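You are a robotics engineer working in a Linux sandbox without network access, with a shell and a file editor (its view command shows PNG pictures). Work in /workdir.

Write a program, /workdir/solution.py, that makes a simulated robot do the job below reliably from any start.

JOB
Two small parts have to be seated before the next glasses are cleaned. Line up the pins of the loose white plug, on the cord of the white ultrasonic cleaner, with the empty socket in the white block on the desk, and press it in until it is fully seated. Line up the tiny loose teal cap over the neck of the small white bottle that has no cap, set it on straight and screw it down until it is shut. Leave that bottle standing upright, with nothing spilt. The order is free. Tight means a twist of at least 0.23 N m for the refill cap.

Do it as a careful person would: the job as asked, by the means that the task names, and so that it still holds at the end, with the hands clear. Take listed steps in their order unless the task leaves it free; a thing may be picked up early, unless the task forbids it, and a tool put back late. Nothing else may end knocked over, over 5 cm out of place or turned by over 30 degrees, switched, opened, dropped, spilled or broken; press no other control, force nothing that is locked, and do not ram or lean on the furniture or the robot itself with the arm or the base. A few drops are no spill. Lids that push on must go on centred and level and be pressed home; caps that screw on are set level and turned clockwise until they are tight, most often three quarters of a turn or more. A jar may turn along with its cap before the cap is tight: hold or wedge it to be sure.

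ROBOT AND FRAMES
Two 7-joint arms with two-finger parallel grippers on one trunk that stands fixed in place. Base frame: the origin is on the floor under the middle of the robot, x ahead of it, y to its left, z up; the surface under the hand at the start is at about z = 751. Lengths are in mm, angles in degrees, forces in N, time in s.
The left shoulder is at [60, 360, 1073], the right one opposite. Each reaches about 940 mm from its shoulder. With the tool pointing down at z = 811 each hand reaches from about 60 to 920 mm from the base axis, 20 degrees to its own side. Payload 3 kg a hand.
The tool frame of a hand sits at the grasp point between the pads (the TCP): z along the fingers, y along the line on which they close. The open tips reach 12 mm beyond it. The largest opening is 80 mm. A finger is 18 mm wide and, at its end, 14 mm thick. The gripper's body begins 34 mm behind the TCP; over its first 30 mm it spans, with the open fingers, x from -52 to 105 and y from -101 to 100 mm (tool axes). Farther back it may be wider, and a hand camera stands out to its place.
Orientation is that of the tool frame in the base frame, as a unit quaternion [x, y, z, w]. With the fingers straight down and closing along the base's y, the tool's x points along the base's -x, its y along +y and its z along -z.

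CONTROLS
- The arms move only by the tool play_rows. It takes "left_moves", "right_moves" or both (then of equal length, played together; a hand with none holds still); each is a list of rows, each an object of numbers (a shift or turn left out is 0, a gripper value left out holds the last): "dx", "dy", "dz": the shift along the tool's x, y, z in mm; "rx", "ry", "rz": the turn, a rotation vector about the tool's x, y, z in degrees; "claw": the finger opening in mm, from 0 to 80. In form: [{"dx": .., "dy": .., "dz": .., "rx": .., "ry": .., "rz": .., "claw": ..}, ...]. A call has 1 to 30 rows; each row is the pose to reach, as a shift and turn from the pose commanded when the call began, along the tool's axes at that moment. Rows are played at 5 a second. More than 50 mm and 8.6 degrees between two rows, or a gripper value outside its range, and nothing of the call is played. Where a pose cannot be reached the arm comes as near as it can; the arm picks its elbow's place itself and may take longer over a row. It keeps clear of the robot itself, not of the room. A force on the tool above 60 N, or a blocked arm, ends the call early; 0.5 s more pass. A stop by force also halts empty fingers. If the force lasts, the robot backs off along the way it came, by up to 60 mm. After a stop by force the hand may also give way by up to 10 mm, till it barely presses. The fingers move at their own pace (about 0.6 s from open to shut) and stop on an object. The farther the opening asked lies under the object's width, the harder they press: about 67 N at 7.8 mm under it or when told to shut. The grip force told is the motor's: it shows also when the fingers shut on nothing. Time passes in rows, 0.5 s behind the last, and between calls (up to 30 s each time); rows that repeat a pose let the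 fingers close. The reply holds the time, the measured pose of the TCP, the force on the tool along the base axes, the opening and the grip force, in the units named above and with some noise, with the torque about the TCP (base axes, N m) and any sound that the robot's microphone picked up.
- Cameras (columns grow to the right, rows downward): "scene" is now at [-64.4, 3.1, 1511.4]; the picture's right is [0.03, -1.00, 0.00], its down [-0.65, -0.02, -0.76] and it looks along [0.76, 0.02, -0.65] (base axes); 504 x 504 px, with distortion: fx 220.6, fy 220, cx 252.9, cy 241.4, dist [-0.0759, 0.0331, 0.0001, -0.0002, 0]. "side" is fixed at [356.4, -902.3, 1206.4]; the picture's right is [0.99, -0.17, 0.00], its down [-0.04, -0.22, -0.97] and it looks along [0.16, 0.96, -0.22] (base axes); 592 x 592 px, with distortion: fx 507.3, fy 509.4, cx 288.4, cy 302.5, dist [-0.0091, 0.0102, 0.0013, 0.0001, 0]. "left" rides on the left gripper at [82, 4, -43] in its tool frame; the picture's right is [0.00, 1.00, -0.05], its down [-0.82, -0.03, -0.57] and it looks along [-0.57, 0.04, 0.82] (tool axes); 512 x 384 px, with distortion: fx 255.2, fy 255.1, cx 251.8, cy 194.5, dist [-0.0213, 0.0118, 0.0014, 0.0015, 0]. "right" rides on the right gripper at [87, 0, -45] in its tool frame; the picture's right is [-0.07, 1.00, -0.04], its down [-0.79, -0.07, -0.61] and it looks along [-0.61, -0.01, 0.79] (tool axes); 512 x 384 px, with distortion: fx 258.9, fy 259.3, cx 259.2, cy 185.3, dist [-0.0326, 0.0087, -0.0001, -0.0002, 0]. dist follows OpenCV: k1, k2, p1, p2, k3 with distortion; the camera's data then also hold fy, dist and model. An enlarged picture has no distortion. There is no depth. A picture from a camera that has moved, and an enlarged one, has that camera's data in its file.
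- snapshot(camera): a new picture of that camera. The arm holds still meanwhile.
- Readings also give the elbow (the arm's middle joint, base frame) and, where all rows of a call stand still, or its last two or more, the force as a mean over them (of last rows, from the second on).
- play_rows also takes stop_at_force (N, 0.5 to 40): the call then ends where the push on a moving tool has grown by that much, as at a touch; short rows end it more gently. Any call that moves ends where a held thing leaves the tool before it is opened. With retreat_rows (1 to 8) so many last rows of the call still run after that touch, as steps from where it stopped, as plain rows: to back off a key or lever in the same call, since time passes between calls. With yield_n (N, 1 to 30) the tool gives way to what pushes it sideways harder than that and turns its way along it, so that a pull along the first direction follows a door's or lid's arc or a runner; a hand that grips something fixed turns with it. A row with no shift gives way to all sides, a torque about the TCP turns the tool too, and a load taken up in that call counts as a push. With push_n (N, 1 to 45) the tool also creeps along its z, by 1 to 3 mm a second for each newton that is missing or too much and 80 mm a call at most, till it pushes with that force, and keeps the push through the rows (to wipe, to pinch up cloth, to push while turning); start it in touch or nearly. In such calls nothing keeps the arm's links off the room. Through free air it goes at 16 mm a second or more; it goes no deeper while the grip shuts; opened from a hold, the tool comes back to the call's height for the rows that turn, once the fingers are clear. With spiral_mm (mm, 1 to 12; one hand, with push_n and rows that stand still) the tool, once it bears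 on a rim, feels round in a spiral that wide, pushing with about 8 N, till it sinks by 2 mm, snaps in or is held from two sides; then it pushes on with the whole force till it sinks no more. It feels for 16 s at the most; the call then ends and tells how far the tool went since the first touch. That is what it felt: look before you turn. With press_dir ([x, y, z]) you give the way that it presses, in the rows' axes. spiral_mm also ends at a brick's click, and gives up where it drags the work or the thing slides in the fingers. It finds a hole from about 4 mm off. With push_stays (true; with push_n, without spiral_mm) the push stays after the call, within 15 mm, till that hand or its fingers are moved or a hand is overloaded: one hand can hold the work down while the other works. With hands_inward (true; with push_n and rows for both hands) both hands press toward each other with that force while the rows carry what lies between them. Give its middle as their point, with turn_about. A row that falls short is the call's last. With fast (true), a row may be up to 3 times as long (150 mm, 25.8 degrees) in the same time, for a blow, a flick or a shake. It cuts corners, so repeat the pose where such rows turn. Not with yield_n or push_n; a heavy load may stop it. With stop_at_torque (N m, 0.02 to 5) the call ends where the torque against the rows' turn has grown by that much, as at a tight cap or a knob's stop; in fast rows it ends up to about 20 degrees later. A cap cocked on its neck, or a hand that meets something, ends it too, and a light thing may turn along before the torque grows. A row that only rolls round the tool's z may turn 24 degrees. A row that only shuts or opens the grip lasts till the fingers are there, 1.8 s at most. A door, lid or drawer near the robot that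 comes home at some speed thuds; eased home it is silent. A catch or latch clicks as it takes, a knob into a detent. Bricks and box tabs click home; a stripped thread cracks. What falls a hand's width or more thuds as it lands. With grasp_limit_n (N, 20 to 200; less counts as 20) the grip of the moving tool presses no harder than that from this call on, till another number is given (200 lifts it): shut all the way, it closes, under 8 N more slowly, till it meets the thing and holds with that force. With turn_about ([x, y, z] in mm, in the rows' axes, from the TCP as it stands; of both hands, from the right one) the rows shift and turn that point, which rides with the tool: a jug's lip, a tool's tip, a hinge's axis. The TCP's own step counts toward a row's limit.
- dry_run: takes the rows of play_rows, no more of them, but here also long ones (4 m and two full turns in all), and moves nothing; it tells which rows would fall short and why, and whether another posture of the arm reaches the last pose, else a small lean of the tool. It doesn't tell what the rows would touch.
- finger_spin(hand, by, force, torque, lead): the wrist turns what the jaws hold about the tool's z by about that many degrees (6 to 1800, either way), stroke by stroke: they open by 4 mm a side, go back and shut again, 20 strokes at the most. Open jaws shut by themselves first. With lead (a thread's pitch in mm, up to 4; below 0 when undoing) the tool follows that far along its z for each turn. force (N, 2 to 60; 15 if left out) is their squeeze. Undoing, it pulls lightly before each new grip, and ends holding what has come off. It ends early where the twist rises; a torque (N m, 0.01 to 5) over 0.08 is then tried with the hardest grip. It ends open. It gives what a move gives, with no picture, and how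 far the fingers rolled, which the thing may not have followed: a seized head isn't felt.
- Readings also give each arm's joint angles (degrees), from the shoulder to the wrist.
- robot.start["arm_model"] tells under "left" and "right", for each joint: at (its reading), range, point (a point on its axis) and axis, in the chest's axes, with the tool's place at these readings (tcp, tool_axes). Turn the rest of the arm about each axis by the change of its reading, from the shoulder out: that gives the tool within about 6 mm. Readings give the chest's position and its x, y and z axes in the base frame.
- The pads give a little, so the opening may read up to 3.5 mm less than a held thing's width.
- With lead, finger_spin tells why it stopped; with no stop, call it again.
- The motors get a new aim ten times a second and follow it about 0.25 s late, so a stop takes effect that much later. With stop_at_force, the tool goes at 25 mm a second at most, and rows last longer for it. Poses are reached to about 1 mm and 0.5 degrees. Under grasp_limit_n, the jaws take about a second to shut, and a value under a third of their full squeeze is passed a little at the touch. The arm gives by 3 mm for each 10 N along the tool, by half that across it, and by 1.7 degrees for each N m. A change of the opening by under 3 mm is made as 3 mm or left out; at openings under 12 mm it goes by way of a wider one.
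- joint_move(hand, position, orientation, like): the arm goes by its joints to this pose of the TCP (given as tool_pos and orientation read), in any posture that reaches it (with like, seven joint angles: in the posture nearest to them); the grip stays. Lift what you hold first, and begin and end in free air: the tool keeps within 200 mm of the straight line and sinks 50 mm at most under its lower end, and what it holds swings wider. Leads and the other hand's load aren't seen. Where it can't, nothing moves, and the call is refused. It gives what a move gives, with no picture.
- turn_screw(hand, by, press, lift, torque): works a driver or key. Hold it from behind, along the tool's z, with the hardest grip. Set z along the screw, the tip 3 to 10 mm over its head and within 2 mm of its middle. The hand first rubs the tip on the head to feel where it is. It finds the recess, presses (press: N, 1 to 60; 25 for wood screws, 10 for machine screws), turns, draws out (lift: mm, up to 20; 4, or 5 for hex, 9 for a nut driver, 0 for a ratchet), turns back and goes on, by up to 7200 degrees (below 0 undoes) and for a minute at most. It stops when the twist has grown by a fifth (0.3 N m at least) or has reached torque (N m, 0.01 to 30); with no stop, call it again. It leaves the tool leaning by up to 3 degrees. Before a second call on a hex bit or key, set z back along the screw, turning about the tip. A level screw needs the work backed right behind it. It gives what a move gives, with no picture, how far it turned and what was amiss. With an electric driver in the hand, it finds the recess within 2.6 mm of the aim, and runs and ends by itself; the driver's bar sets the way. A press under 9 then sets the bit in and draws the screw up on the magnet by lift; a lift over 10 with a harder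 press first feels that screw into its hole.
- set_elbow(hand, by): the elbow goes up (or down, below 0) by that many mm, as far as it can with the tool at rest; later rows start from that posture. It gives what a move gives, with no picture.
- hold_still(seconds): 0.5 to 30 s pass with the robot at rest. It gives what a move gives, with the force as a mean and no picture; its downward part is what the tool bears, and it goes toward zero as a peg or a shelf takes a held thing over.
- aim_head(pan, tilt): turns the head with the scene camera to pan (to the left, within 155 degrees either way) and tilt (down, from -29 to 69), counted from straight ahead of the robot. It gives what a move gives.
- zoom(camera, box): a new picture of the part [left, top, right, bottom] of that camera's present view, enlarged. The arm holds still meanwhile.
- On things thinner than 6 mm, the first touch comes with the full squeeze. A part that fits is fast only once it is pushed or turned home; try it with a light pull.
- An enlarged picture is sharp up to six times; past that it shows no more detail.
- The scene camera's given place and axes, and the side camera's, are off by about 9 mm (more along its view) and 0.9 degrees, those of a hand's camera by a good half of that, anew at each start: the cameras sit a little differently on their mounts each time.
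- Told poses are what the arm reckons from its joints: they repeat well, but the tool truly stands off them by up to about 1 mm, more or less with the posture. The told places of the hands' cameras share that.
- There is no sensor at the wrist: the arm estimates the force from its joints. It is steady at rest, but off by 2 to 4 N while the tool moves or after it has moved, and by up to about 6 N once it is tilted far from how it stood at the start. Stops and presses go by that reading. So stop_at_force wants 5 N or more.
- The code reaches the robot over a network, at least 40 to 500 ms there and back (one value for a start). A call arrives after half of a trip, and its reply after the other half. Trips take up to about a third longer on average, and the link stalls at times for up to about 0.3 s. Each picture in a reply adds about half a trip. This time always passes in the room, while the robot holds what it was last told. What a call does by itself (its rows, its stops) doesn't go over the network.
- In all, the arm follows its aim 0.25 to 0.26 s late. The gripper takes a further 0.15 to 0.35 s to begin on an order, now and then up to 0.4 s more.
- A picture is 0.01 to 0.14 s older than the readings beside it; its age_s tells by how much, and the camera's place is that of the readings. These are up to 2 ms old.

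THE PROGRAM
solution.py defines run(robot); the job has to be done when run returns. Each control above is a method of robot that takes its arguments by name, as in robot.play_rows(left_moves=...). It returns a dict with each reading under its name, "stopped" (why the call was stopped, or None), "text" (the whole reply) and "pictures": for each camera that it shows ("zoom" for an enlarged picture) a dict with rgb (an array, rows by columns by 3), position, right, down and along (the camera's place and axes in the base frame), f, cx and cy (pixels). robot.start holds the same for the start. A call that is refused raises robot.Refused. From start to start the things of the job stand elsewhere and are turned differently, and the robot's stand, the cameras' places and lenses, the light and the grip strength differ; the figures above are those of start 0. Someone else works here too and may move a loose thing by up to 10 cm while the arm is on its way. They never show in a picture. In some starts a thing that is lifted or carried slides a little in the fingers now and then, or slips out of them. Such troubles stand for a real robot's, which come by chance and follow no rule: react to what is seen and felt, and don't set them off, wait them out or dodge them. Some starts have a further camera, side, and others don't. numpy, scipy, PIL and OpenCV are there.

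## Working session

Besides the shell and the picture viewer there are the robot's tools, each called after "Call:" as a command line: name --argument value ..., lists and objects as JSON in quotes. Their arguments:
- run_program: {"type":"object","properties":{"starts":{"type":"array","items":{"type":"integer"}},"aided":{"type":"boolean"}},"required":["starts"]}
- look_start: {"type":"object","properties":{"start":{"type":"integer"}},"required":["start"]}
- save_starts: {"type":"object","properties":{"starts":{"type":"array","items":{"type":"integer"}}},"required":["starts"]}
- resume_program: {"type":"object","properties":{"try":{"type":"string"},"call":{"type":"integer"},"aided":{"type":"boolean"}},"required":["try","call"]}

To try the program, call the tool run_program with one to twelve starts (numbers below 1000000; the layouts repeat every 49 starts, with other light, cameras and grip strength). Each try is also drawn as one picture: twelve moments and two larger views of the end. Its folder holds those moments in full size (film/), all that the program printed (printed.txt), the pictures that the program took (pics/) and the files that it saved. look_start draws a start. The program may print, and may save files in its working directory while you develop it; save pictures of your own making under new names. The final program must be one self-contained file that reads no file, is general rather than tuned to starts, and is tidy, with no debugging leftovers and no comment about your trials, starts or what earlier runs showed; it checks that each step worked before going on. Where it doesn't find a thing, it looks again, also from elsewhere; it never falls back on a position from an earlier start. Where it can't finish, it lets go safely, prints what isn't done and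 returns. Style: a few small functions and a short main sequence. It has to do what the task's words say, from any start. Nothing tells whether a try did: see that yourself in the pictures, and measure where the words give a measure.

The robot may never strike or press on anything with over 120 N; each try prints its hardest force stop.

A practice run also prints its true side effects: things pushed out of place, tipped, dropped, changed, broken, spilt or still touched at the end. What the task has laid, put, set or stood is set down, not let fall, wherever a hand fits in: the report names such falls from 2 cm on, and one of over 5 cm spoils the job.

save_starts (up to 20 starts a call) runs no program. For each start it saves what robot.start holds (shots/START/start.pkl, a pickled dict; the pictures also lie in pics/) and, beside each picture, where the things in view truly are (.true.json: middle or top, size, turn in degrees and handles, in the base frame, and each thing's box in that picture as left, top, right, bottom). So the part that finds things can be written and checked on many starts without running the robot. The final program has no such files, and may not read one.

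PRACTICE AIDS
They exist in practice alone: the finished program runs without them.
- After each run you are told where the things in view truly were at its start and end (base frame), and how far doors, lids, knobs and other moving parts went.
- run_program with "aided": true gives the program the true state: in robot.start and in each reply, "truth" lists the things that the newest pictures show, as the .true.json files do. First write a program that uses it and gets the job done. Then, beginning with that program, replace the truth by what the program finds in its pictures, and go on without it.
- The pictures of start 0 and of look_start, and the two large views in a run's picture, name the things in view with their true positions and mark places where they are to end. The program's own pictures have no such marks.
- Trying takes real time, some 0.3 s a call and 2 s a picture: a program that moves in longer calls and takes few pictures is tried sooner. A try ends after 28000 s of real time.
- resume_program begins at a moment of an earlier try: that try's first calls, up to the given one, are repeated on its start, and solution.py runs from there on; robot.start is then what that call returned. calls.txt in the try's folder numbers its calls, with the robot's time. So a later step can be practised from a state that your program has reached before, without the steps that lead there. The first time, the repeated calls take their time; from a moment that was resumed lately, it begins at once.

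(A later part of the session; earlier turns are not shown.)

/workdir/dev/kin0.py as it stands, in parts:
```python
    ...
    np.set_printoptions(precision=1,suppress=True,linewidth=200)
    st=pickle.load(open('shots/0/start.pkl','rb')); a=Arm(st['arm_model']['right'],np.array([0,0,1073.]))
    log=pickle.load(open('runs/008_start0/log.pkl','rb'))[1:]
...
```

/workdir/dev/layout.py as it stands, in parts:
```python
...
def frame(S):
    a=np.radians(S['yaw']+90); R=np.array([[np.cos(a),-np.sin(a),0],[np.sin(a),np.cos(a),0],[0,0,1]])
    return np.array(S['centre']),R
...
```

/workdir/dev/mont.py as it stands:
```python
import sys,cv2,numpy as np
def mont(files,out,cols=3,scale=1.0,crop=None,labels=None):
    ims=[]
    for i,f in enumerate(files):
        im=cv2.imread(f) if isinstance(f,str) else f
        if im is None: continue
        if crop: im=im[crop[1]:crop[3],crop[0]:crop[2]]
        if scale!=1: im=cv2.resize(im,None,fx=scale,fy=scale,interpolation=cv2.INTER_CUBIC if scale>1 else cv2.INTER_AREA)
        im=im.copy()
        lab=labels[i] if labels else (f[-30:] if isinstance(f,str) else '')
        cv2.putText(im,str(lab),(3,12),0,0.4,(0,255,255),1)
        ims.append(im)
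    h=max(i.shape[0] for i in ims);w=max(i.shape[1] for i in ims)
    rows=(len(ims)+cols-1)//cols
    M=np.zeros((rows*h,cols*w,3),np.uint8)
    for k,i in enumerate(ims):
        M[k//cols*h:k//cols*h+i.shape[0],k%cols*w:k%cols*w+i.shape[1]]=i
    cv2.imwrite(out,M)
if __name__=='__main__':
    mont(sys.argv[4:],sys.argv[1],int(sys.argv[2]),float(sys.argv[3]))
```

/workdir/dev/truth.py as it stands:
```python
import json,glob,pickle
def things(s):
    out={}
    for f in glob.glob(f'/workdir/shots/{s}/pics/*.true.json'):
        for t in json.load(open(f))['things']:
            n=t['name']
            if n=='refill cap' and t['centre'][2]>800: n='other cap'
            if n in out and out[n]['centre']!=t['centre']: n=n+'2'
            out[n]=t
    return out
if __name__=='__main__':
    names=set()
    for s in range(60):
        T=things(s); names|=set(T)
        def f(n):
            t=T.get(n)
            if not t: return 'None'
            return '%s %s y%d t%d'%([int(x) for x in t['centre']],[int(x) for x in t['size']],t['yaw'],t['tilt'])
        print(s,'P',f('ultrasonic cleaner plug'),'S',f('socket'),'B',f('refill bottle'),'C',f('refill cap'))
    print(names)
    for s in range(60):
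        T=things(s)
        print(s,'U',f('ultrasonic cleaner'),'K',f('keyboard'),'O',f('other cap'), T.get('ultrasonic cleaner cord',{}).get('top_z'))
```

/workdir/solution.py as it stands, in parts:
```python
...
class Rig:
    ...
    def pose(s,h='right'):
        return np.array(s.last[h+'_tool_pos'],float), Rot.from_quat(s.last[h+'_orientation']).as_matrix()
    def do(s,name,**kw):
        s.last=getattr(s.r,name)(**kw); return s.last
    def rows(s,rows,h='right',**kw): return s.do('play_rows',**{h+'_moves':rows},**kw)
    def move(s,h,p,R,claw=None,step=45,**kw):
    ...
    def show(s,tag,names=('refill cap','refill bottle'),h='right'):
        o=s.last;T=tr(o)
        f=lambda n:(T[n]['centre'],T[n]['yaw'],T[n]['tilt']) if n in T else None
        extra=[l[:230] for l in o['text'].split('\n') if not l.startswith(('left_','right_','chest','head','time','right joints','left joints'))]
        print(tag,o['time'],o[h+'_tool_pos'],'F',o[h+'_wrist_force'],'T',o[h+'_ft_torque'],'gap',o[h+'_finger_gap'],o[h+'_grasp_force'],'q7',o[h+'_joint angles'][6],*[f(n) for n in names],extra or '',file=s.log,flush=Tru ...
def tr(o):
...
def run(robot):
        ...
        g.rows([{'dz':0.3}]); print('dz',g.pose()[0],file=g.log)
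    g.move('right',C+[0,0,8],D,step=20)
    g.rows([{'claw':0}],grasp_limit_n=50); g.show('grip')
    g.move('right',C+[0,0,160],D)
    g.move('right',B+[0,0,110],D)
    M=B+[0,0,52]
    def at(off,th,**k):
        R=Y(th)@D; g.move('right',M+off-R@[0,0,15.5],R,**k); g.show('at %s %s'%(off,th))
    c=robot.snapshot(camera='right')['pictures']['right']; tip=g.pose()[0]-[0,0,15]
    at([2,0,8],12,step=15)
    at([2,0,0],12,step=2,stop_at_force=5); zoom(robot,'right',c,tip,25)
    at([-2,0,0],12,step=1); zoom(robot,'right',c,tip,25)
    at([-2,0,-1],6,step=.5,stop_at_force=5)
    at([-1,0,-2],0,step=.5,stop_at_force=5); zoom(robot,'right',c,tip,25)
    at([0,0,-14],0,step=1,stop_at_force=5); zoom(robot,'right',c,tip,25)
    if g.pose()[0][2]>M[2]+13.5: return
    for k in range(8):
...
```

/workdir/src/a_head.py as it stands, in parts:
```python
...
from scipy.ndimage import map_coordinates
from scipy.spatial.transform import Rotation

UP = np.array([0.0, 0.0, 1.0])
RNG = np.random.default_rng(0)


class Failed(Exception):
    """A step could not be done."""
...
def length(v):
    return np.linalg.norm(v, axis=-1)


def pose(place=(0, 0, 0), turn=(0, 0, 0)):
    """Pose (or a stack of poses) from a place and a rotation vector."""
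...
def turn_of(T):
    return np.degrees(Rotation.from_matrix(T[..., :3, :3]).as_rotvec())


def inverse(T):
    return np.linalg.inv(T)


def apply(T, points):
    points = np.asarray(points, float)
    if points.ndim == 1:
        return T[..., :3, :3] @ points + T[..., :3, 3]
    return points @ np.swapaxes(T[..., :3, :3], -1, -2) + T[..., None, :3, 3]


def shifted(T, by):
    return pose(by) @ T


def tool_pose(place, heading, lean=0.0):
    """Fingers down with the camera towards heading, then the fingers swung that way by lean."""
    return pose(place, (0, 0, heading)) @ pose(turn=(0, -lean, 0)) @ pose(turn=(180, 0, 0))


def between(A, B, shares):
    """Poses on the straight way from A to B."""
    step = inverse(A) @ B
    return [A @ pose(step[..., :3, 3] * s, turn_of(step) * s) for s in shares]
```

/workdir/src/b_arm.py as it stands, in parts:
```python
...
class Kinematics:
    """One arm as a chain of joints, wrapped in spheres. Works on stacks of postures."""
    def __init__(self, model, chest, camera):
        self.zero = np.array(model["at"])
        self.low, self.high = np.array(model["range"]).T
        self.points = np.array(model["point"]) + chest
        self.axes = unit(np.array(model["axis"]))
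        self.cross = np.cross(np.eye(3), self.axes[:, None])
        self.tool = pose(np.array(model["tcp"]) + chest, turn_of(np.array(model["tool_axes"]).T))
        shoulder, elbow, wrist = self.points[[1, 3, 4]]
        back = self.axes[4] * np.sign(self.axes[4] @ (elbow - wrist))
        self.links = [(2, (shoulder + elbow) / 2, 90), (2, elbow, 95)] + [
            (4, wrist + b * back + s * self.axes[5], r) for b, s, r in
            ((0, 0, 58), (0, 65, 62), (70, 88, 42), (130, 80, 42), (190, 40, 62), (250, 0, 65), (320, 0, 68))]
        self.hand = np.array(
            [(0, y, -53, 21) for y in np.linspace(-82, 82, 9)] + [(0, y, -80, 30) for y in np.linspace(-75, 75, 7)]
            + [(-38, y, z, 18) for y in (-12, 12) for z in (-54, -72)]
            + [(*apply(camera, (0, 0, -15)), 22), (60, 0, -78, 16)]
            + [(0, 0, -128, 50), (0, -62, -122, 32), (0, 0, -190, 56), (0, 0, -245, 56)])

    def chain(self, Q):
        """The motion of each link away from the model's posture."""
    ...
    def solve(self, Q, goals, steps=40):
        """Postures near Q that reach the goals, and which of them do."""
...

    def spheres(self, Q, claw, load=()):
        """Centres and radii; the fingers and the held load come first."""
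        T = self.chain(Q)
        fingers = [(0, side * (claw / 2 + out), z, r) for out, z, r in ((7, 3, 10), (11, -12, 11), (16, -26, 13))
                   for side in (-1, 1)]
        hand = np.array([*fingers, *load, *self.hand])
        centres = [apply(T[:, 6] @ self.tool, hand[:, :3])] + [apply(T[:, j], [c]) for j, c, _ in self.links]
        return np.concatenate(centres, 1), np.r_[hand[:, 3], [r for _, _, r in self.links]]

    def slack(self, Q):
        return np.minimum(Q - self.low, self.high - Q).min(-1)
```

```bash
cd /workdir && cat > src/c_move.py <<'E'
class Room:
    """Boxes that the arms keep clear of, in the desk frame.

    That frame lies on the desk under the socket's holes, with x into the socket and y to the left.
    """

    def __init__(self):
        self.desk = None
        self.boxes = {
            "shelf": [(-78, 95, 250), (235, 1000, 320)], "shelf end": [(-78, 68, 234), (235, 95, 320)],
            "shelf leg": [(50, 68, 0), (200, 105, 250)], "block": [(0, -54, 0), (70, 54, 128)],
            "cleaner": [(-252, 290, 0), (-122, 500, 100)], "glasses": [(-60, 225, 0), (95, 380, 46)],
            "lamp": [(-80, -230, 290), (240, -80, 460)], "monitor": [(70, 400, 320), (170, 1030, 680)],
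            "jug": [(-545, 600, 0), (-230, 940, 150)], "left things": [(-300, 545, 0), (235, 1200, 130)],
            "back": [(130, -400, 0), (400, 1200, 250)], "wall": [(240, -900, 0), (400, 1500, 1500)]}

    def place(self, name, foot, radius, height):
        x, y, _ = apply(inverse(self.desk), foot)
        self.boxes[name] = [(x - radius, y - radius, 0), (x + radius, y + radius, height)]

    def clearance(self, centres, radii, skip, floor):
        local = apply(inverse(self.desk), centres)
        gaps = local[..., 2] - floor
        gaps[:, :2] += 25
        for name, (low, high) in self.boxes.items():
            if name != skip:
                gaps = np.minimum(gaps, length(local - np.clip(local, low, high)))
        return (gaps - radii).min(1)


class Arm:
    """One arm: its readings, its moves and the choice of its postures."""

    def __init__(self, cell, side):
        self.cell, self.side = cell, side
        self.lens = View(cell.state["pictures"][side])
        self.mount = inverse(self.tool) @ self.lens.pose
        self.kin = Kinematics(cell.state["arm_model"][side], cell.state["chest position"], self.mount)
        self.rest = tool_pose((400, 480 if side == "left" else -480, 1200), 180)

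    def read(self, name):
        return np.array(self.cell.state[f"{self.side}_{name}"], float)

    @property
    def tool(self):
        return pose(self.read("tool_pos"), Rotation.from_quat(self.read("orientation")).as_rotvec(degrees=True))

    @property
    def other(self):
        return self.cell.right if self.side == "left" else self.cell.left

    def play(self, steps, claw=None, **options):
        """Play steps given in the tool frame; tells why the call was stopped, if it was."""
        rows = [dict(zip(("dx", "dy", "dz", "rx", "ry", "rz"), map(float, (*T[:3, 3], *turn_of(T))))) for T in steps]
        if claw is not None:
            rows = [dict(row, claw=claw) for row in rows]
        return self.cell.do("play_rows", **{f"{self.side}_moves": rows}, **options)["stopped"]

    def move(self, goal, pace=40, **options):
        """Go straight to the goal. The last row is short, so that the arm settles exactly."""
        step = inverse(self.tool) @ goal
        way, turn = length(step[:3, 3]), length(turn_of(step))
        count = int(max(way / pace, turn / 8)) + 1
        if count > 28:
            return self.move(between(self.tool, goal, [0.5])[0], pace, **options) or self.move(goal, pace, **options)
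        last = 1 / max(way / 2.5, turn / 1.2, 1)
        shares = [*np.linspace(0, 1 - last, count + 1)[1:], 1] if last < 0.5 else [1]
        return self.play(between(np.eye(4), step, shares), **options)

    def grip(self, claw, force=200):
        self.play([np.eye(4)], claw, grasp_limit_n=force)
        return self.read("finger_gap")

    def clearance(self, Q, claw, skip=None, floor=0):
        centres, radii = self.kin.spheres(Q, claw)
        others, sizes = self.other.kin.spheres(self.other.read("joint angles")[None], self.other.read("finger_gap"))
        apart = cdist(centres.reshape(-1, 3), others[0]) - sizes
        apart = (apart.min(1).reshape(len(Q), -1) - radii).min(1)
        return np.minimum(apart, self.cell.room.clearance(centres, radii, skip, floor))

    def choose(self, routes, claw, merit=0.0, skip=None, start=None):
        """Of several routes (lists of poses) the best one, its first posture and its worth; None if none is clear."""
        routes = np.array(routes)
        seeds = SEEDS if start is None else start[None]
        index = np.repeat(np.arange(len(routes)), len(seeds))
        Q = np.tile(seeds, (len(routes), 1))
        worth, first = np.full(len(Q), np.inf), None
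        legs = [between(routes[:, k - 1], routes[:, k], np.linspace(0, 1, 6)[1:]) for k in range(1, routes.shape[1])]
        for goals in itertools.chain([routes[:, 0]], *legs):
            Q, reached = self.kin.solve(Q, goals[index], 30 if first is None else 5)
            first = Q if first is None else first
            room = self.clearance(Q, claw, skip)
            worth = np.minimum(worth, np.minimum(room / 25, 1) + np.minimum(self.kin.slack(Q) / 20, 1))
            keep = reached & (room > 0)
            if not keep.any():
                return None
            Q, index, worth, first = Q[keep], index[keep], worth[keep], first[keep]
        worth += np.broadcast_to(merit, len(routes))[index] - length(first[:, [0, 2, 4]]) / 300
        best = worth.argmax()
        return routes[index[best]], first[best], worth[best]

    def travel(self, goal):
        """Go to a posture by the joints, by way of another one where the direct way is not clear."""
        start, claw = self.read("joint angles"), self.read("finger_gap")
        spread = np.linspace(0, 1, 200)[:, None] * (25, 40, 25, 40, 25, 40, 25)
        vias = np.clip((start + goal) / 2 + spread * RNG.normal(size=spread.shape), self.kin.low + 8, self.kin.high - 8)
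        paths = np.concatenate([np.linspace(start, vias, 15, axis=1), np.linspace(vias, goal, 15, axis=1)], 1)
        room = self.clearance(paths.reshape(-1, 7), claw, floor=TRAVEL_HEIGHT).reshape(len(vias), -1)
        ways = length(vias - start) + length(goal - vias)
        best = (ways * (1 + (np.maximum(0, 50 - room) ** 2).mean(1) / 100)).argmin()
        if self.clearance(paths[best], claw).min() < min(0, self.clearance(start[None], claw)[0] - 2):
            raise Failed("the arm has no clear way")
        for a, b in ((start, vias[best]), (vias[best], goal)) if best else ((start, goal),):
            for Q in np.linspace(a, b, int(abs(b - a)[:6].max() / 45) + 2)[1:]:
                T = self.kin.chain(Q[None])[0, 6] @ self.kin.tool
                self.cell.do("joint_move", hand=self.side, position=T[:3, 3].tolist(), like=Q.tolist(),
                             orientation=Rotation.from_matrix(T[:3, :3]).as_quat().tolist())

    def begin(self, routes, claw, **options):
        """Go to the start of the best of the routes and return that route."""
        choice = self.choose(routes, claw, **options)
        if choice is None:
            raise Failed("the arm cannot get there")
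        self.travel(choice[1])
        return choice[0]

    def park(self):
        self.begin([[self.rest]], 80)


class Cell:
    """The robot with its newest readings, and the room."""

    def __init__(self, robot):
        self.robot, self.state, self.room = robot, dict(robot.start), Room()
        self.left, self.right = Arm(self, "left"), Arm(self, "right")

    def do(self, control, **arguments):
        reply = getattr(self.robot, control)(**arguments)
        self.state.update(reply)
        return reply


E
cat > src/d_view.py <<'E'
# ---------------------------------------------------------------- pictures

class View:
    """A picture with its camera."""

    def __init__(self, picture):
        self.rgb = np.asarray(picture["rgb"], np.float32)
        axes = np.array([picture[name] for name in ("right", "down", "along")]).T
        self.pose = pose(picture["position"], turn_of(axes))
        self.focal, self.middle = picture["f"], np.array([picture["cx"], picture["cy"]])
        self.size = np.array(self.rgb.shape[1::-1])

E
python3 - <<'E'
import re
p='/workdir/src/a_head.py'; s=open(p).read()
s=s.replace("from scipy.spatial.transform","from scipy.spatial.distance import cdist\nfrom scipy.spatial.transform")
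s=s.replace("RNG = np.random.default_rng(0)\n","""RNG = np.random.default_rng(0)
SEEDS = np.array([(-a, 20, a, 110, b, 40, c) for a in (-50, 0, 50) for b in (-80, 0, 80) for c in (-150, -45, 60)], float)
TRAVEL_HEIGHT = 100
""")
open(p,'w').write(s)
p='/workdir/src/b_arm.py'; s=open(p).read()
s=s.replace("[(0, 0, -128, 50), (0, -62, -122, 32),","[(0, 88, -105, 16), (0, 0, -128, 50), (0, -62, -122, 32),")
s=s.replace("def spheres(self, Q, claw, load=()):","def spheres(self, Q, claw):").replace("[*fingers, *load, *self.hand]","[*fingers, *self.hand]").replace("the fingers and the held load come first","the fingertips come first")
open(p,'w').write(s)
E
cat > dev/aid.py <<'E'
import pickle, time
np.set_printoptions(precision=2,suppress=True,linewidth=220)
LOG=open('log.txt','w')
def log(*a): print(*a,file=LOG,flush=True)
def tr(cell):
    T={}
    for t in cell.state['truth']:
        if t['name']=='refill cap' and t['centre'][1]>380 and t['centre'][2]>800: continue
        T[t['name']]=t
    return T
def true_desk(cell):
    S=tr(cell)['socket']; return pose(S['centre'],(0,0,S['yaw']+90))@pose((-11,0,-80))
def show(arm,tag,names=()):
    o=arm.cell.state;T=tr(arm.cell) if 'truth' in o else {};h=arm.side
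    f=lambda n:(T[n]['centre'],T[n]['yaw'],T[n]['tilt']) if n in T else None
    extra=[l[:260] for l in o['text'].split('\n') if not l.startswith(('left_','right_','chest','head','time','right joints','left joints'))]
    log(tag,o['time'],o[h+'_tool_pos'],'F',o[h+'_wrist_force'],'T',o[h+'_ft_torque'],'gap',o[h+'_finger_gap'],o[h+'_grasp_force'],'q',np.round(o[h+'_joint angles']),*[f(n) for n in names],extra or '')
def zoomat(arm,P,half):
    C=arm.tool@arm.mount; d=apply(inverse(C),P); u=arm.lens.middle+arm.lens.focal*d[:2]/d[2]; r=half*arm.lens.focal/d[2]
    W,H=arm.lens.size
    return arm.cell.do('zoom',camera=arm.side,box=[max(0,int(u[0]-r*4/3)),max(0,int(u[1]-r)),int(min(W,u[0]+r*4/3)),int(min(H,u[1]+r))])
E
cat > dev/t_plug.py <<'E'
def run(robot):
    cell=Cell(robot); T=tr(cell); desk=cell.room.desk=true_desk(cell); a=cell.right
    cell.room.place('bottle',T['refill bottle']['centre'],22,107)
    N=['ultrasonic cleaner plug']; p=T[N[0]]
    for arm in (cell.left,cell.right): arm.move(arm.rest)
    cell.do('aim_head',pan=0,tilt=45)
    P=pose(p['centre'],(0,0,p['yaw']))@pose(turn=(p['tilt'],0,0))@pose((0,0,-2.5))   # origin: middle of the pin face
    seat=desk@pose((0,0,80))@np.array([[0,0,-1,0],[-1,0,0,0],[0,1,0,0],[0,0,0,1.]])
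    routes=[];merit=[]
    for phi in (25,32,40,47,55):
        G=tool_pose((0,2,16),90,-phi)
        g=P@G; up=shifted(g,(0,0,90))
        pre=seat@pose((0,0,120))@G
        routes.append([g@pose((0,0,-130)),g,up,pre,seat@pose((0,0,40))@G]); merit.append(-abs(phi-40)/50)
    t=time.time(); ch=a.choose(routes,55,merit); log('plan',time.time()-t,ch and ch[1:]); 
    r=ch[0]
    a.grip(55)
    t=time.time();a.travel(ch[1]); show(a,'travel',N); log(time.time()-t, r[0][:3,3])
    cell.do('snapshot',camera='right'); zoomat(a,P[:3,3],50)
    a.move(r[1],20); show(a,'down',N); zoomat(a,P[:3,3],50)
    a.grip(0); show(a,'grip',N); zoomat(a,P[:3,3],50)
    a.move(r[2],20); show(a,'up',N)
    a.move(r[3]); show(a,'pre',N); cell.do('snapshot',camera='right'); zoomat(a,a.tool[:3,3],50)
    a.move(r[4]); show(a,'pre2',N); cell.do('snapshot',camera='right'); cell.do('snapshot',camera='side')
    fw=desk[:3,0]
    a.move(shifted(r[4],fw*16)); show(a,'near',N); zoomat(a,seat[:3,3],40)
    a.move(shifted(r[4],fw*45),2,stop_at_force=6); show(a,'touch',N); zoomat(a,seat[:3,3],40)
    d=(a.tool[:3,:3].T@fw).tolist()
    a.play([np.eye(4)]*10,push_n=45,press_dir=d,spiral_mm=5); show(a,'spiral',N); zoomat(a,seat[:3,3],40)
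    a.play([np.eye(4)]*10,push_n=45,press_dir=d); show(a,'push',N); zoomat(a,seat[:3,3],40)
    cell.do('hold_still',seconds=1); show(a,'hold',N)
    a.grip(55); show(a,'open',N); zoomat(a,seat[:3,3],40)
    a.move(a.tool@pose((0,0,-80))); show(a,'back',N); zoomat(a,seat[:3,3],50); log(T['socket'])
E
cat > dev/mk.sh <<'E'
#!/bin/bash
# mk.sh test-file [src parts...]
cd /workdir; t=$1; cat src/[a-y]_*.py dev/aid.py $t > solution.py
E
chmod +x dev/mk.sh; dev/mk.sh dev/t_plug.py
```

```text
(no output)
```

Call:
run_program --starts '[38]' --aided true

```text
start 38: the program ran to its end; ended at 45 s after 33 calls; force stops 0; side effects: none; picture: runs/012_start38/film.png
truly, at the start (base frame, mm): ultrasonic cleaner plug middle [583.0, 19.0, 764.0], turned 60.0 degrees; socket middle [783.0, -135.0, 823.0], turned -93.0 degrees; refill bottle middle [387.0, 156.0, 795.0], turned -125.0 degrees; keyboard middle [791.0, 190.0, 1032.0], turned -91.0 degrees; cleaner lid middle [615.0, 268.0, 836.0], turned to -0.0 degrees (shut 0.0, open 98.0); cleaner start button middle [551.0, 211.0, 827.0], slid to -0.0 (shut 0.0, open 2.0); ultrasonic cleaner middle [604.0, 268.0, 785.0], turned -93.0 degrees; refill cap middle [565.0, 564.0, 844.0], turned -138.0 degrees; empty refill bottle middle [565.0, 564.0, 796.0], turned -138.0 degrees; computer mouse middle [972.0, 11.0, 1039.0], turned -110.0 degrees; lens brush middle [699.0, 467.0, 751.0], turned -42.0 degrees; ultrasonic cleaner cord middle [612.0, 25.0, 753.0]; reading glasses middle [750.0, 163.0, 765.0], turned -85.0 degrees; monitor screen middle [924.0, 576.0, 1250.0], turned to -0.0 degrees (shut 0.0, open 15.0)
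truly, at the end (base frame, mm): ultrasonic cleaner plug middle [721.0, -28.0, 765.0], turned -11.0 degrees; socket middle [783.0, -135.0, 823.0], turned -93.0 degrees; refill bottle middle [387.0, 156.0, 795.0], turned -125.0 degrees; ultrasonic cleaner cord middle [652.0, 1.0, 751.0]; refill cap middle [402.0, 3.0, 750.0], turned -138.0 degrees; reading glasses left temple middle [836.0, 112.0, 764.0], turned to 0.0 degrees (shut 84.0, open 0.0); reading glasses middle [750.0, 163.0, 765.0], turned -85.0 degrees; cleaner start button middle [551.0, 211.0, 827.0], slid to -0.0 (shut 0.0, open 2.0); desk lamp middle [893.0, -335.0, 971.0], turned -113.0 degrees; keyboard middle [791.0, 190.0, 1032.0], turned -91.0 degrees; computer mouse middle [972.0, 11.0, 1039.0], turned -110.0 degrees; cleaner lid middle [615.0, 268.0, 836.0], turned to -0.0 degrees (shut 0.0, open 98.0); refill cap middle [565.0, 564.0, 844.0], turned -138.0 degrees; ultrasonic cleaner middle [604.0, 268.0, 785.0], turned -93.0 degrees; reading glasses right temple middle [824.0, 230.0, 764.0], turned to 0.0 degrees (shut 88.0, open 0.0); desk lamp cord middle [1056.0, -198.0, 779.0]
truly, parts that move: cleaner lid turns from 0 (shut) to 98 (open) degrees: -0 at the start, -0 to -0 on the way, -0 at the end; cleaner start button slides from 0 (shut) to 2 (open) mm: -0 at the start, -0 to -0 on the way, -0 at the end; monitor screen turns from 0 (shut) to 15 (open) degrees: -0 at the start, -0 to -0 on the way, -0 at the end; reading glasses left temple turns from 84 (shut) to 0 (open) degrees: 0 at the start, 0 to 0 on the way, 0 at the end; reading glasses right temple turns from 88 (shut) to 0 (open) degrees: 0 at the start, 0 to 0 on the way, 0 at the end; top pedestal drawer slides from 0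 (shut) to 455 (open) mm: 0 at the start, 0 to 0 on the way, 0 at the end; desk lamp switch slides from 0 (shut) to 2 (open) mm: -0 at the start, -0 to -0 on the way, -0 at the end
```

```bash
cd /workdir && cat runs/012_start38/log.txt; cat runs/012_start38/calls.txt | cut -c1-200 | head -12; python3 dev/mont.py /tmp/a.png 4 0.8 $(ls runs/012_start38/pics/*.png | tail -n +5)
```

```text
plan 0.14241743087768555 (array([ 90.21,  37.37, -50.85, 113.53,  15.97,  37.19,  64.57]), np.float64(1.0781078282860839))
travel 15.1 [550.6, 37.3, 899.5] F [-0.7, -1.5, 1.4] T [0.24, -0.06, 0.18] gap 54.9 0.1 q [ 89.  36. -50. 114.  14.  37.  66.] ([583.0, 19.0, 764.0], 60.0, 28) 
5.911819696426392 [550.31  37.88 899.78]
down 18.1 [587.0, 16.3, 777.5] F [0.6, 0.4, 0.8] T [-0.01, 0.02, 0.23] gap 54.9 0.1 q [ 75.  50. -37. 108.  21.  26.  61.] ([583.0, 19.0, 764.0], 60.0, 28) 
grip 20.1 [587.0, 16.4, 777.3] F [0.6, 0.6, 0.2] T [-0.02, -0.1, 0.07] gap 36.0 32.1 q [ 75.  51. -37. 108.  21.  27.  61.] ([582.0, 19.0, 764.0], 60.0, 28) 
up 23.1 [586.9, 17.9, 867.9] F [0.2, -0.5, -0.7] T [0.14, -0.02, 0.03] gap 36.0 32.1 q [ 81.  41. -45. 110.  17.  34.  61.] ([582.0, 20.0, 855.0], 60.0, 28) 
pre 28.0 [635.9, -128.0, 824.2] F [-0.8, -0.1, -1.1] T [0.13, -0.1, 0.11] gap 36.0 32.2 q [ 72.  52. -42. 106. 145.  -4.  88.] ([650.0, -129.0, 823.0], -93.0, 90) 
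pre2 30.0 [715.9, -132.0, 825.4] F [-0.8, 0.5, 0.6] T [0.03, -0.1, -0.07] gap 36.0 32.3 q [ 50.  54. -24.  88. 133. -12.  87.] ([730.0, -133.0, 824.0], -93.0, 90) 
near 31.6 [719.4, -130.8, 825.6] F [-0.6, 0.6, 0.1] T [-0.06, -0.15, -0.05] gap 36.0 32.0 q [ 48.  54. -23.  86. 132. -13.  87.] ([734.0, -132.0, 824.0], -93.0, 90) ['the right forearm leant on something, up to 58 N', 'stops so far: 1', 'stopped in row 2 (right hand): the arm was blocked; the commanded pose is now the measured one']
touch 34.1 [708.3, -128.9, 826.3] F [1.7, -0.9, -1.0] T [0.14, -0.01, 0.08] gap 36.0 32.2 q [ 52.  53. -26.  89. 134. -12.  88.] ([723.0, -130.0, 825.0], -93.0, 90) ['the right forearm leant on something, up to 69 N', 'hardest press of base, trunk or arm so far: 69 N', 'stops so far: 2', 'stopped in row 4 (right hand): the arm was blocked (forearm on something outside); the commanded pose is now the measured one']
spiral 37.3 [707.9, -127.3, 826.0] F [2.7, -0.4, -0.1] T [0.17, 0.09, 0.06] gap 36.0 31.9 q [ 51.  53. -25.  89. 133. -12.  88.] ([722.0, -129.0, 824.0], -93.0, 90) ['the right forearm leant on something, up to 63 N', 'hardest press of base, trunk or arm so far: 69 N', 'stops so far: 3', 'stopped in row 8 (right hand): the arm was blocked (forearm on something outside); the commanded pose is now the measured one']
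push 39.8 [708.2, -124.2, 826.5] F [1.2, 0.0, 0.2] T [0.18, -0.02, -0.1] gap 36.0 31.8 q [ 50.  53. -24.  89. 133. -12.  88.] ([723.0, -125.0, 825.0], -93.0, 90) ['the right forearm leant on something, up to 64 N', 'hardest press of base, trunk or arm so far: 69 N', 'stops so far: 4', 'stopped in row 4 (right hand): the arm was blocked (forearm on something outside); the commanded pose is now the measured one']
hold 41.8 [708.4, -124.5, 826.4] F [1.1, 0.2, 0.1] T [0.17, -0.03, -0.1] gap 36.0 32.3 q [ 50.  53. -24.  89. 132. -12.  88.] ([723.0, -126.0, 825.0], -93.0, 90) ['hardest press of base, trunk or arm so far: 69 N', 'stops so far: 4']
open 43.1 [708.5, -124.4, 826.4] F [1.2, 0.6, 0.7] T [0.2, -0.02, -0.13] gap 54.9 0.3 q [ 50.  53. -24.  88. 132. -12.  88.] ([726.0, -114.0, 812.0], -53.0, 80) ['hardest press of base, trunk or arm so far: 69 N', 'stops so far: 4']
back 45.0 [654.1, -122.1, 885.1] F [1.9, -2.4, 0.6] T [0.33, 0.08, 0.16] gap 54.9 0.1 q [ 62.  41. -31. 103. 135. -12.  88.] ([721.0, -28.0, 765.0], -11.0, 31) ['hardest press of base, trunk or arm so far: 69 N', 'stops so far: 4']
{'name': 'socket', 'centre': [783.0, -135.0, 823.0], 'size': [84.0, 84.0, 22.0], 'yaw': -93.0, 'tilt': 90, 'foot_top_z': [781.0, 865.0]}
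1 2.2 s play_rows
2 5.2 s play_rows
3 6.6 s aim_head
4 8.0 s play_rows
5 10.7 s joint_move
6 12.3 s joint_move
7 15.1 s joint_move
8 15.3 s snapshot
9 15.6 s zoom
10 18.1 s play_rows
11 18.2 s zoom
12 20.1 s play_rows
```

View /tmp/a.png

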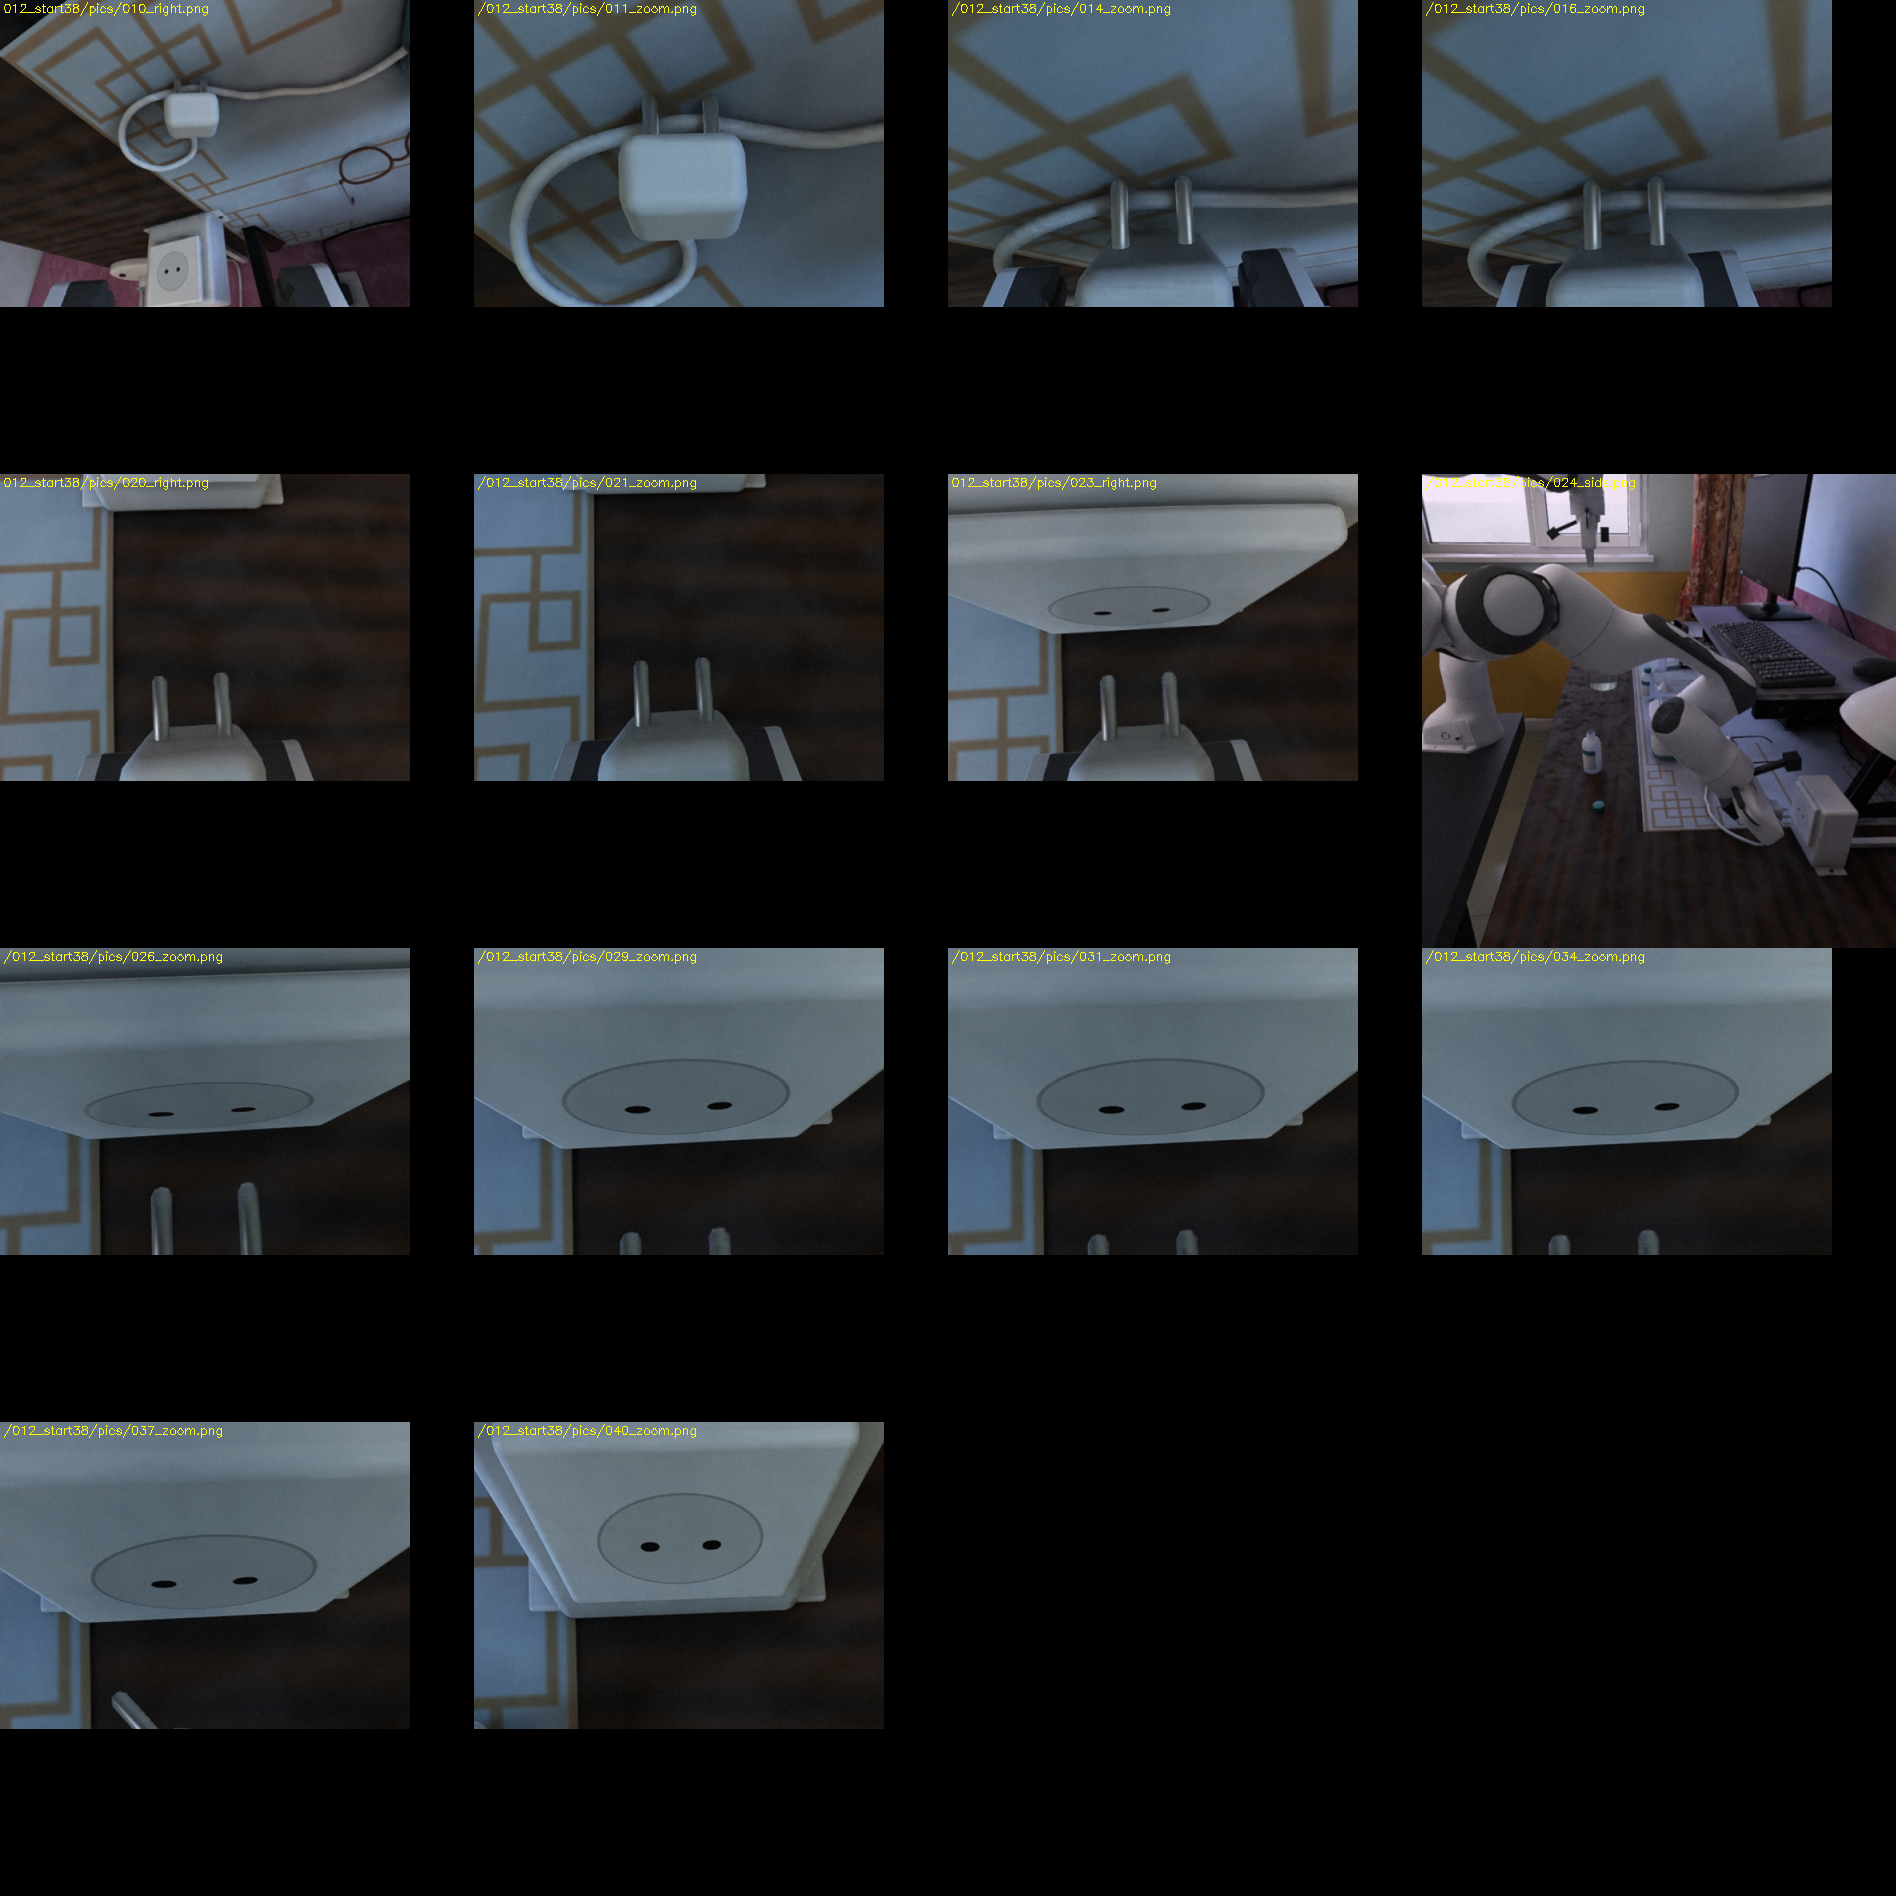

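```bash
cd /workdir && cat > dev/off.py <<'E'
import sys,glob,pickle,os,time
sys.path.insert(0,'/workdir/dev')
from truth import things
exec(''.join(open(f).read() for f in sorted(glob.glob('/workdir/src/[a-y]_*.py'))))
np.set_printoptions(precision=2,suppress=True,linewidth=220)
class Fake:
    def __init__(s,k): s.start=pickle.load(open(f'/workdir/shots/{k}/start.pkl','rb'))
def fake(k):
    cell=Cell(Fake(k)); T=things(k); S=T['socket']
    cell.room.desk=pose(S['centre'],(0,0,S['yaw']+90))@pose((-11,0,-80))
    for a in (cell.left,cell.right):
        Q,ok=a.kin.solve(a.read('joint angles')[None],a.rest[None]); setq(a,Q[0])
    return cell,T
def setq(a,q):
    T=a.kin.chain(np.array(q,float)[None])[0,6]@a.kin.tool; s=a.cell.state
    s[a.side+'_joint angles']=q; s[a.side+'_tool_pos']=T[:3,3]; s[a.side+'_orientation']=Rotation.from_matrix(T[:3,:3]).as_quat()
E
python3 - <<'E'
exec(open('dev/off.py').read())
cell,T=fake(38); a=cell.right; desk=cell.room.desk
for q in ([72,52,-42,106,145,-4,88],[50,54,-24,88,133,-12,87],[48,54,-23,86,132,-13,87]):
    q=np.array([q],float); c,r=a.kin.spheres(q,36); print(a.clearance(q,36)); 
print(np.c_[apply(inverse(desk),c[0]),r][-12:])
p=T['ultrasonic cleaner plug']
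P=pose(p['centre'],(0,0,p['yaw']))@pose(turn=(p['tilt'],0,0))@pose((0,0,-2.5))
seat=desk@pose((0,0,80))@np.array([[0,0,-1,0],[-1,0,0,0],[0,1,0,0],[0,0,0,1.]])
G=tool_pose((0,2,16),90,-47); g=P@G; up=shifted(g,(0,0,90)); pre=seat@pose((0,0,120))@G
r=[g@pose((0,0,-130)),g,up,pre,seat@pose((0,0,40))@G]
Q=np.array([[90.21,37.37,-50.85,113.53,15.97,37.19,64.57]])
for k in range(1,5):
    for g in between(r[k-1],r[k],np.linspace(0,1,6)[1:]): Q,ok=a.kin.solve(Q,g[None],5)
    print(Q,ok,a.clearance(Q,55))
E
```

```text
[72.61]
[10.26]
[-0.73]
[[-131.54   58.62  172.56   32.  ]
 [-178.41   -2.92  222.4    56.  ]
 [-216.17   -2.55  262.39   56.  ]
 [-592.01 -155.97  392.17   90.  ]
 [-484.98  -49.42  454.33   95.  ]
 [-186.46   85.1   237.41   58.  ]
 [-139.27   81.85  281.99   62.  ]
 [-170.04   65.43  346.9    42.  ]
 [-216.53   52.75  383.52   42.  ]
 [-286.26   41.66  398.2    62.  ]
 [-355.99   30.58  412.87   65.  ]
 [-403.45   15.31  462.     68.  ]]
[[ 76.23  51.41 -38.61 107.48  23.78  26.74  59.43]] [ True] [34.15]
[[ 82.13  41.97 -46.3  110.38  19.03  34.09  60.07]] [ True] [79.38]
[[ 72.95  52.18 -42.39 106.42 140.28  -2.75  94.19]] [ True] [66.09]
[[ 49.98  53.41 -23.62  89.02 126.63 -11.91  93.95]] [ True] [14.16]
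```

```bash
cd /workdir && sed -i 's|seat@pose((0,0,40))@G\]); merit|seat@pose((0,0,40))@G,seat@pose((0,0,-10))@G]); merit|' dev/t_plug.py && dev/mk.sh dev/t_plug.py && cat > /tmp/t.py <<'E'
exec(open('dev/off.py').read())
for k in range(49):
    cell,T=fake(k); a=cell.right; desk=cell.room.desk
    cell.room.place('bottle',T['refill bottle']['centre'],22,107)
    p=T['ultrasonic cleaner plug']
    P=pose(p['centre'],(0,0,p['yaw']))@pose(turn=(min(29,p['tilt']),0,0))@pose((0,0,-2.5))
    seat=desk@pose((0,0,80))@np.array([[0,0,-1,0],[-1,0,0,0],[0,1,0,0],[0,0,0,1.]])
    out=[];o2=[]
    for phi in (10,18,25,32,40,47,55,62):
        G=tool_pose((0,2,16),90,-phi); g=P@G; up=shifted(g,(0,0,60)); pre=seat@pose((0,0,120))@G
        r=[g@pose((0,0,-70)),g,g@pose((0,0,-60)),pre,seat@pose((0,0,-10))@G]
        ch=a.choose([r],55); out.append('%.1f'%ch[2] if ch else ' - ')
        ch=a.choose([r[:2]],55); o2.append('%.1f'%ch[2] if ch else ' - ')
    print(k,apply(inverse(desk),P[:3,3]).round(),(p['yaw']-T['socket']['yaw'])%360-180,p['tilt'],'\t',*out,'|',*o2)
E
python3 /tmp/t.py
```

```text
0 [-223.  202.   20.] 127.0 18 	  -   -   -   -   -   -   -   -  | 1.1 1.4 1.7 1.9 1.7  -   -   - 
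1 [ 16. 209.  19.] -8.0 28 	  -   -   -   -   -   -   -   -  |  -   -   -   -   -   -   -   - 
2 [ 18. 112.  19.] -146.0 25 	  -   -   -   -   -   -   -   -  |  -   -   -   -   -   -   -   - 
3 [-265.  136.   19.] -69.0 25 	  -   -   -   -   -   -   -   -  | 1.2 1.6 1.9 1.8 1.7 1.7 1.1  - 
4 [-114.  143.   19.] 82.0 29 	  -   -   -   -   -   -   -   -  |  -   -   -   -   -   -   -  1.1
5 [-201.  161.   20.] -27.0 13 	  -   -   -   -   -   -   -   -  | 1.9 1.9 1.9 1.8 1.5 1.1  -   - 
6 [-144.  200.   19.] -34.0 26 	  -   -   -   -   -   -   -   -  |  -   -  1.0 1.1  -   -   -   - 
7 [  6. 129.  19.] -137.0 25 	  -   -   -   -   -   -   -   -  |  -   -   -   -   -   -   -   - 
8 [-18. 145.  18.] -51.0 27 	  -   -   -   -   -   -   -   -  |  -   -   -   -   -   -   -   - 
9 [-228.   65.   19.] 119.0 33 	  -   -   -   -   -   -   -   -  | 1.9 1.9 1.9 1.9 1.9 1.9 1.8 1.3
10 [-134.  111.   21.] 54.0 47 	  -   -   -   -   -   -   -   -  |  -   -   -   -   -  1.8 1.9 1.3
11 [-101.  211.   19.] -11.0 27 	  -   -   -   -   -   -   -   -  |  -   -   -   -   -   -   -   - 
12 [-238.  194.   20.] -69.0 23 	  -   -   -   -   -   -   -   -  | 1.4 1.0 0.9 0.9 0.9 0.9 0.6  - 
13 [-160.  167.   19.] -130.0 28 	  -   -   -   -   -   -   -   -  | 1.8 1.8 1.6 1.5  -   -   -   - 
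14 [-239.  186.   21.] 11.0 1 	  -   -   -   -   -   -   -   -  | 1.2 1.4 1.5 1.3  -   -   -   - 
15 [-66. 187.  21.] 168.0 1 	  -   -   -   -   -   -   -   -  |  -   -   -   -   -   -   -   - 
16 [-42. 117.  22.] -161.0 37 	  -   -   -   -   -   -   -   -  |  -   -   -   -   -   -   -   - 
17 [-212.  177.   21.] 12.0 46 	  -   -   -   -   -   -   -   -  |  -  1.2 1.3 1.4 1.4 1.4 1.5 1.1
18 [-149.   91.   20.] -126.0 18 	  -   -   -   -   -   -   -   -  | 1.9 1.5  -   -   -   -   -   - 
19 [-51. 106.  19.] 30.0 29 	  -   -   -   -   -   -   -   -  |  -   -   -   -   -   -   -  1.3
20 [-228.  135.   21.] 73.0 14 	  -   -   -   -   -   -   -   -  | 1.9 1.9 1.9 1.9 1.9 1.3  -   - 
21 [-77.  77.  18.] -81.0 29 	  -   -   -   -   -   -   -   -  |  -   -   -   -   -   -   -   - 
22 [-178.  198.   19.] 73.0 25 	  -   -   -   -   -   -   -   -  | 1.2 1.3 1.5 1.7 1.9 1.9 1.5 1.0
23 [-65. 111.  19.] -130.0 25 	  -   -   -   -   -   -   -   -  |  -   -   -   -   -   -   -   - 
24 [-208.  237.   17.] 75.0 35 	  -   -   -   -   -   -   -   -  |  -   -   -   -  0.9 1.2 1.6 1.0
25 [-196.  136.   21.] -78.0 48 	  -   -   -   -   -   -   -   -  | 1.8 1.9 1.9 1.8 1.7 1.0  -   - 
26 [-67. 144.  19.] 25.0 30 	  -   -   -   -   -   -   -   -  |  -   -   -   -   -   -  1.3 1.3
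27 [-210.  208.   20.] 35.0 8 	  -   -   -   -   -   -   -   -  |  -  1.0 1.2 1.5 1.2  -   -   - 
28 [-114.  179.   19.] -118.0 25 	  -   -   -   -   -   -   -   -  |  -   -   -   -   -   -   -   - 
29 [-249.  105.   21.] 46.0 1 	  -   -   -   -   -   -   -   -  | 1.9 1.9 1.9 1.3  -   -   -   - 
30 [-186.  125.   20.] 92.0 14 	  -   -   -   -   -   -   -   -  | 1.7 1.7 1.5 1.5 1.8 1.2  -   - 
31 [-130.  216.   19.] 35.0 27 	  -   -   -   -   -   -   -   -  |  -   -   -   -   -   -   -   - 
32 [-257.  235.   15.] 123.0 45 	  -   -   -   -   -   -   -   -  |  -   -   -   -   -   -  1.1 1.1
33 [ 43. 190.  21.] 155.0 13 	  -   -   -   -   -   -   -   -  |  -   -   -   -   -   -   -   - 
34 [ -5. 178.  19.] 43.0 29 	  -   -   -   -   -   -   -   -  |  -   -   -   -   -   -   -   - 
35 [-194.  203.   20.] 23.0 17 	  -   -   -   -   -   -   -   -  |  -   -   -   -   -   -   -   - 
36 [-232.  180.   17.] -142.0 70 	  -   -   -   -   -   -   -   -  | 1.9 1.9 1.9 1.9 1.7 1.3  -   - 
37 [-221.  181.   19.] 162.0 28 	  -   -   -   -   -   -   -   -  |  -  1.0 1.2 1.3 1.4  -   -   - 
38 [-198.  144.   19.] -27.0 28 	  -   -   -   -   -   -   -   -  |  -  1.4 1.9 1.9 1.9 1.8 1.5 0.9
39 [-191.  196.   16.] 129.0 45 	  -   -   -   -   -   -   -   -  |  -  1.0 1.3 1.6 1.9 1.0  -   - 
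40 [-277.  174.   21.] -14.0 1 	  -   -   -   -   -   -   -   -  | 1.5 1.6 1.6 1.4 0.8  -   -   - 
41 [-233.  176.   21.] -46.0 4 	  -   -   -   -   -   -   -   -  | 1.9 1.6 1.3 0.9  -   -   -   - 
42 [-135.  184.   20.] -71.0 17 	  -   -   -   -   -   -   -   -  |  -   -   -   -   -   -   -   - 
43 [-219.   88.   21.] -150.0 1 	  -   -   -   -   -   -   -   -  | 1.9 1.2  -   -   -   -   -   - 
44 [-20. 138.  20.] 102.0 19 	  -   -   -   -   -   -   -   -  |  -   -   -   -   -   -   -   - 
45 [ 19. 148.  19.] -23.0 29 	  -   -   -   -   -   -   -   -  |  -   -   -   -   -   -   -   - 
46 [-66. 133.  19.] -27.0 28 	  -   -   -   -   -   -   -   -  |  -   -   -   -   -   -   -   - 
47 [-262.  177.   21.] 8.0 3 	  -   -   -   -   -   -   -   -  | 1.8 1.9 1.8 1.4 0.7  -   -   - 
48 [-232.  174.   20.] -10.0 0 	  -   -   -   -   -   -   -   -  | 1.3 1.2 1.1 1.0  -   -   -   - 
```

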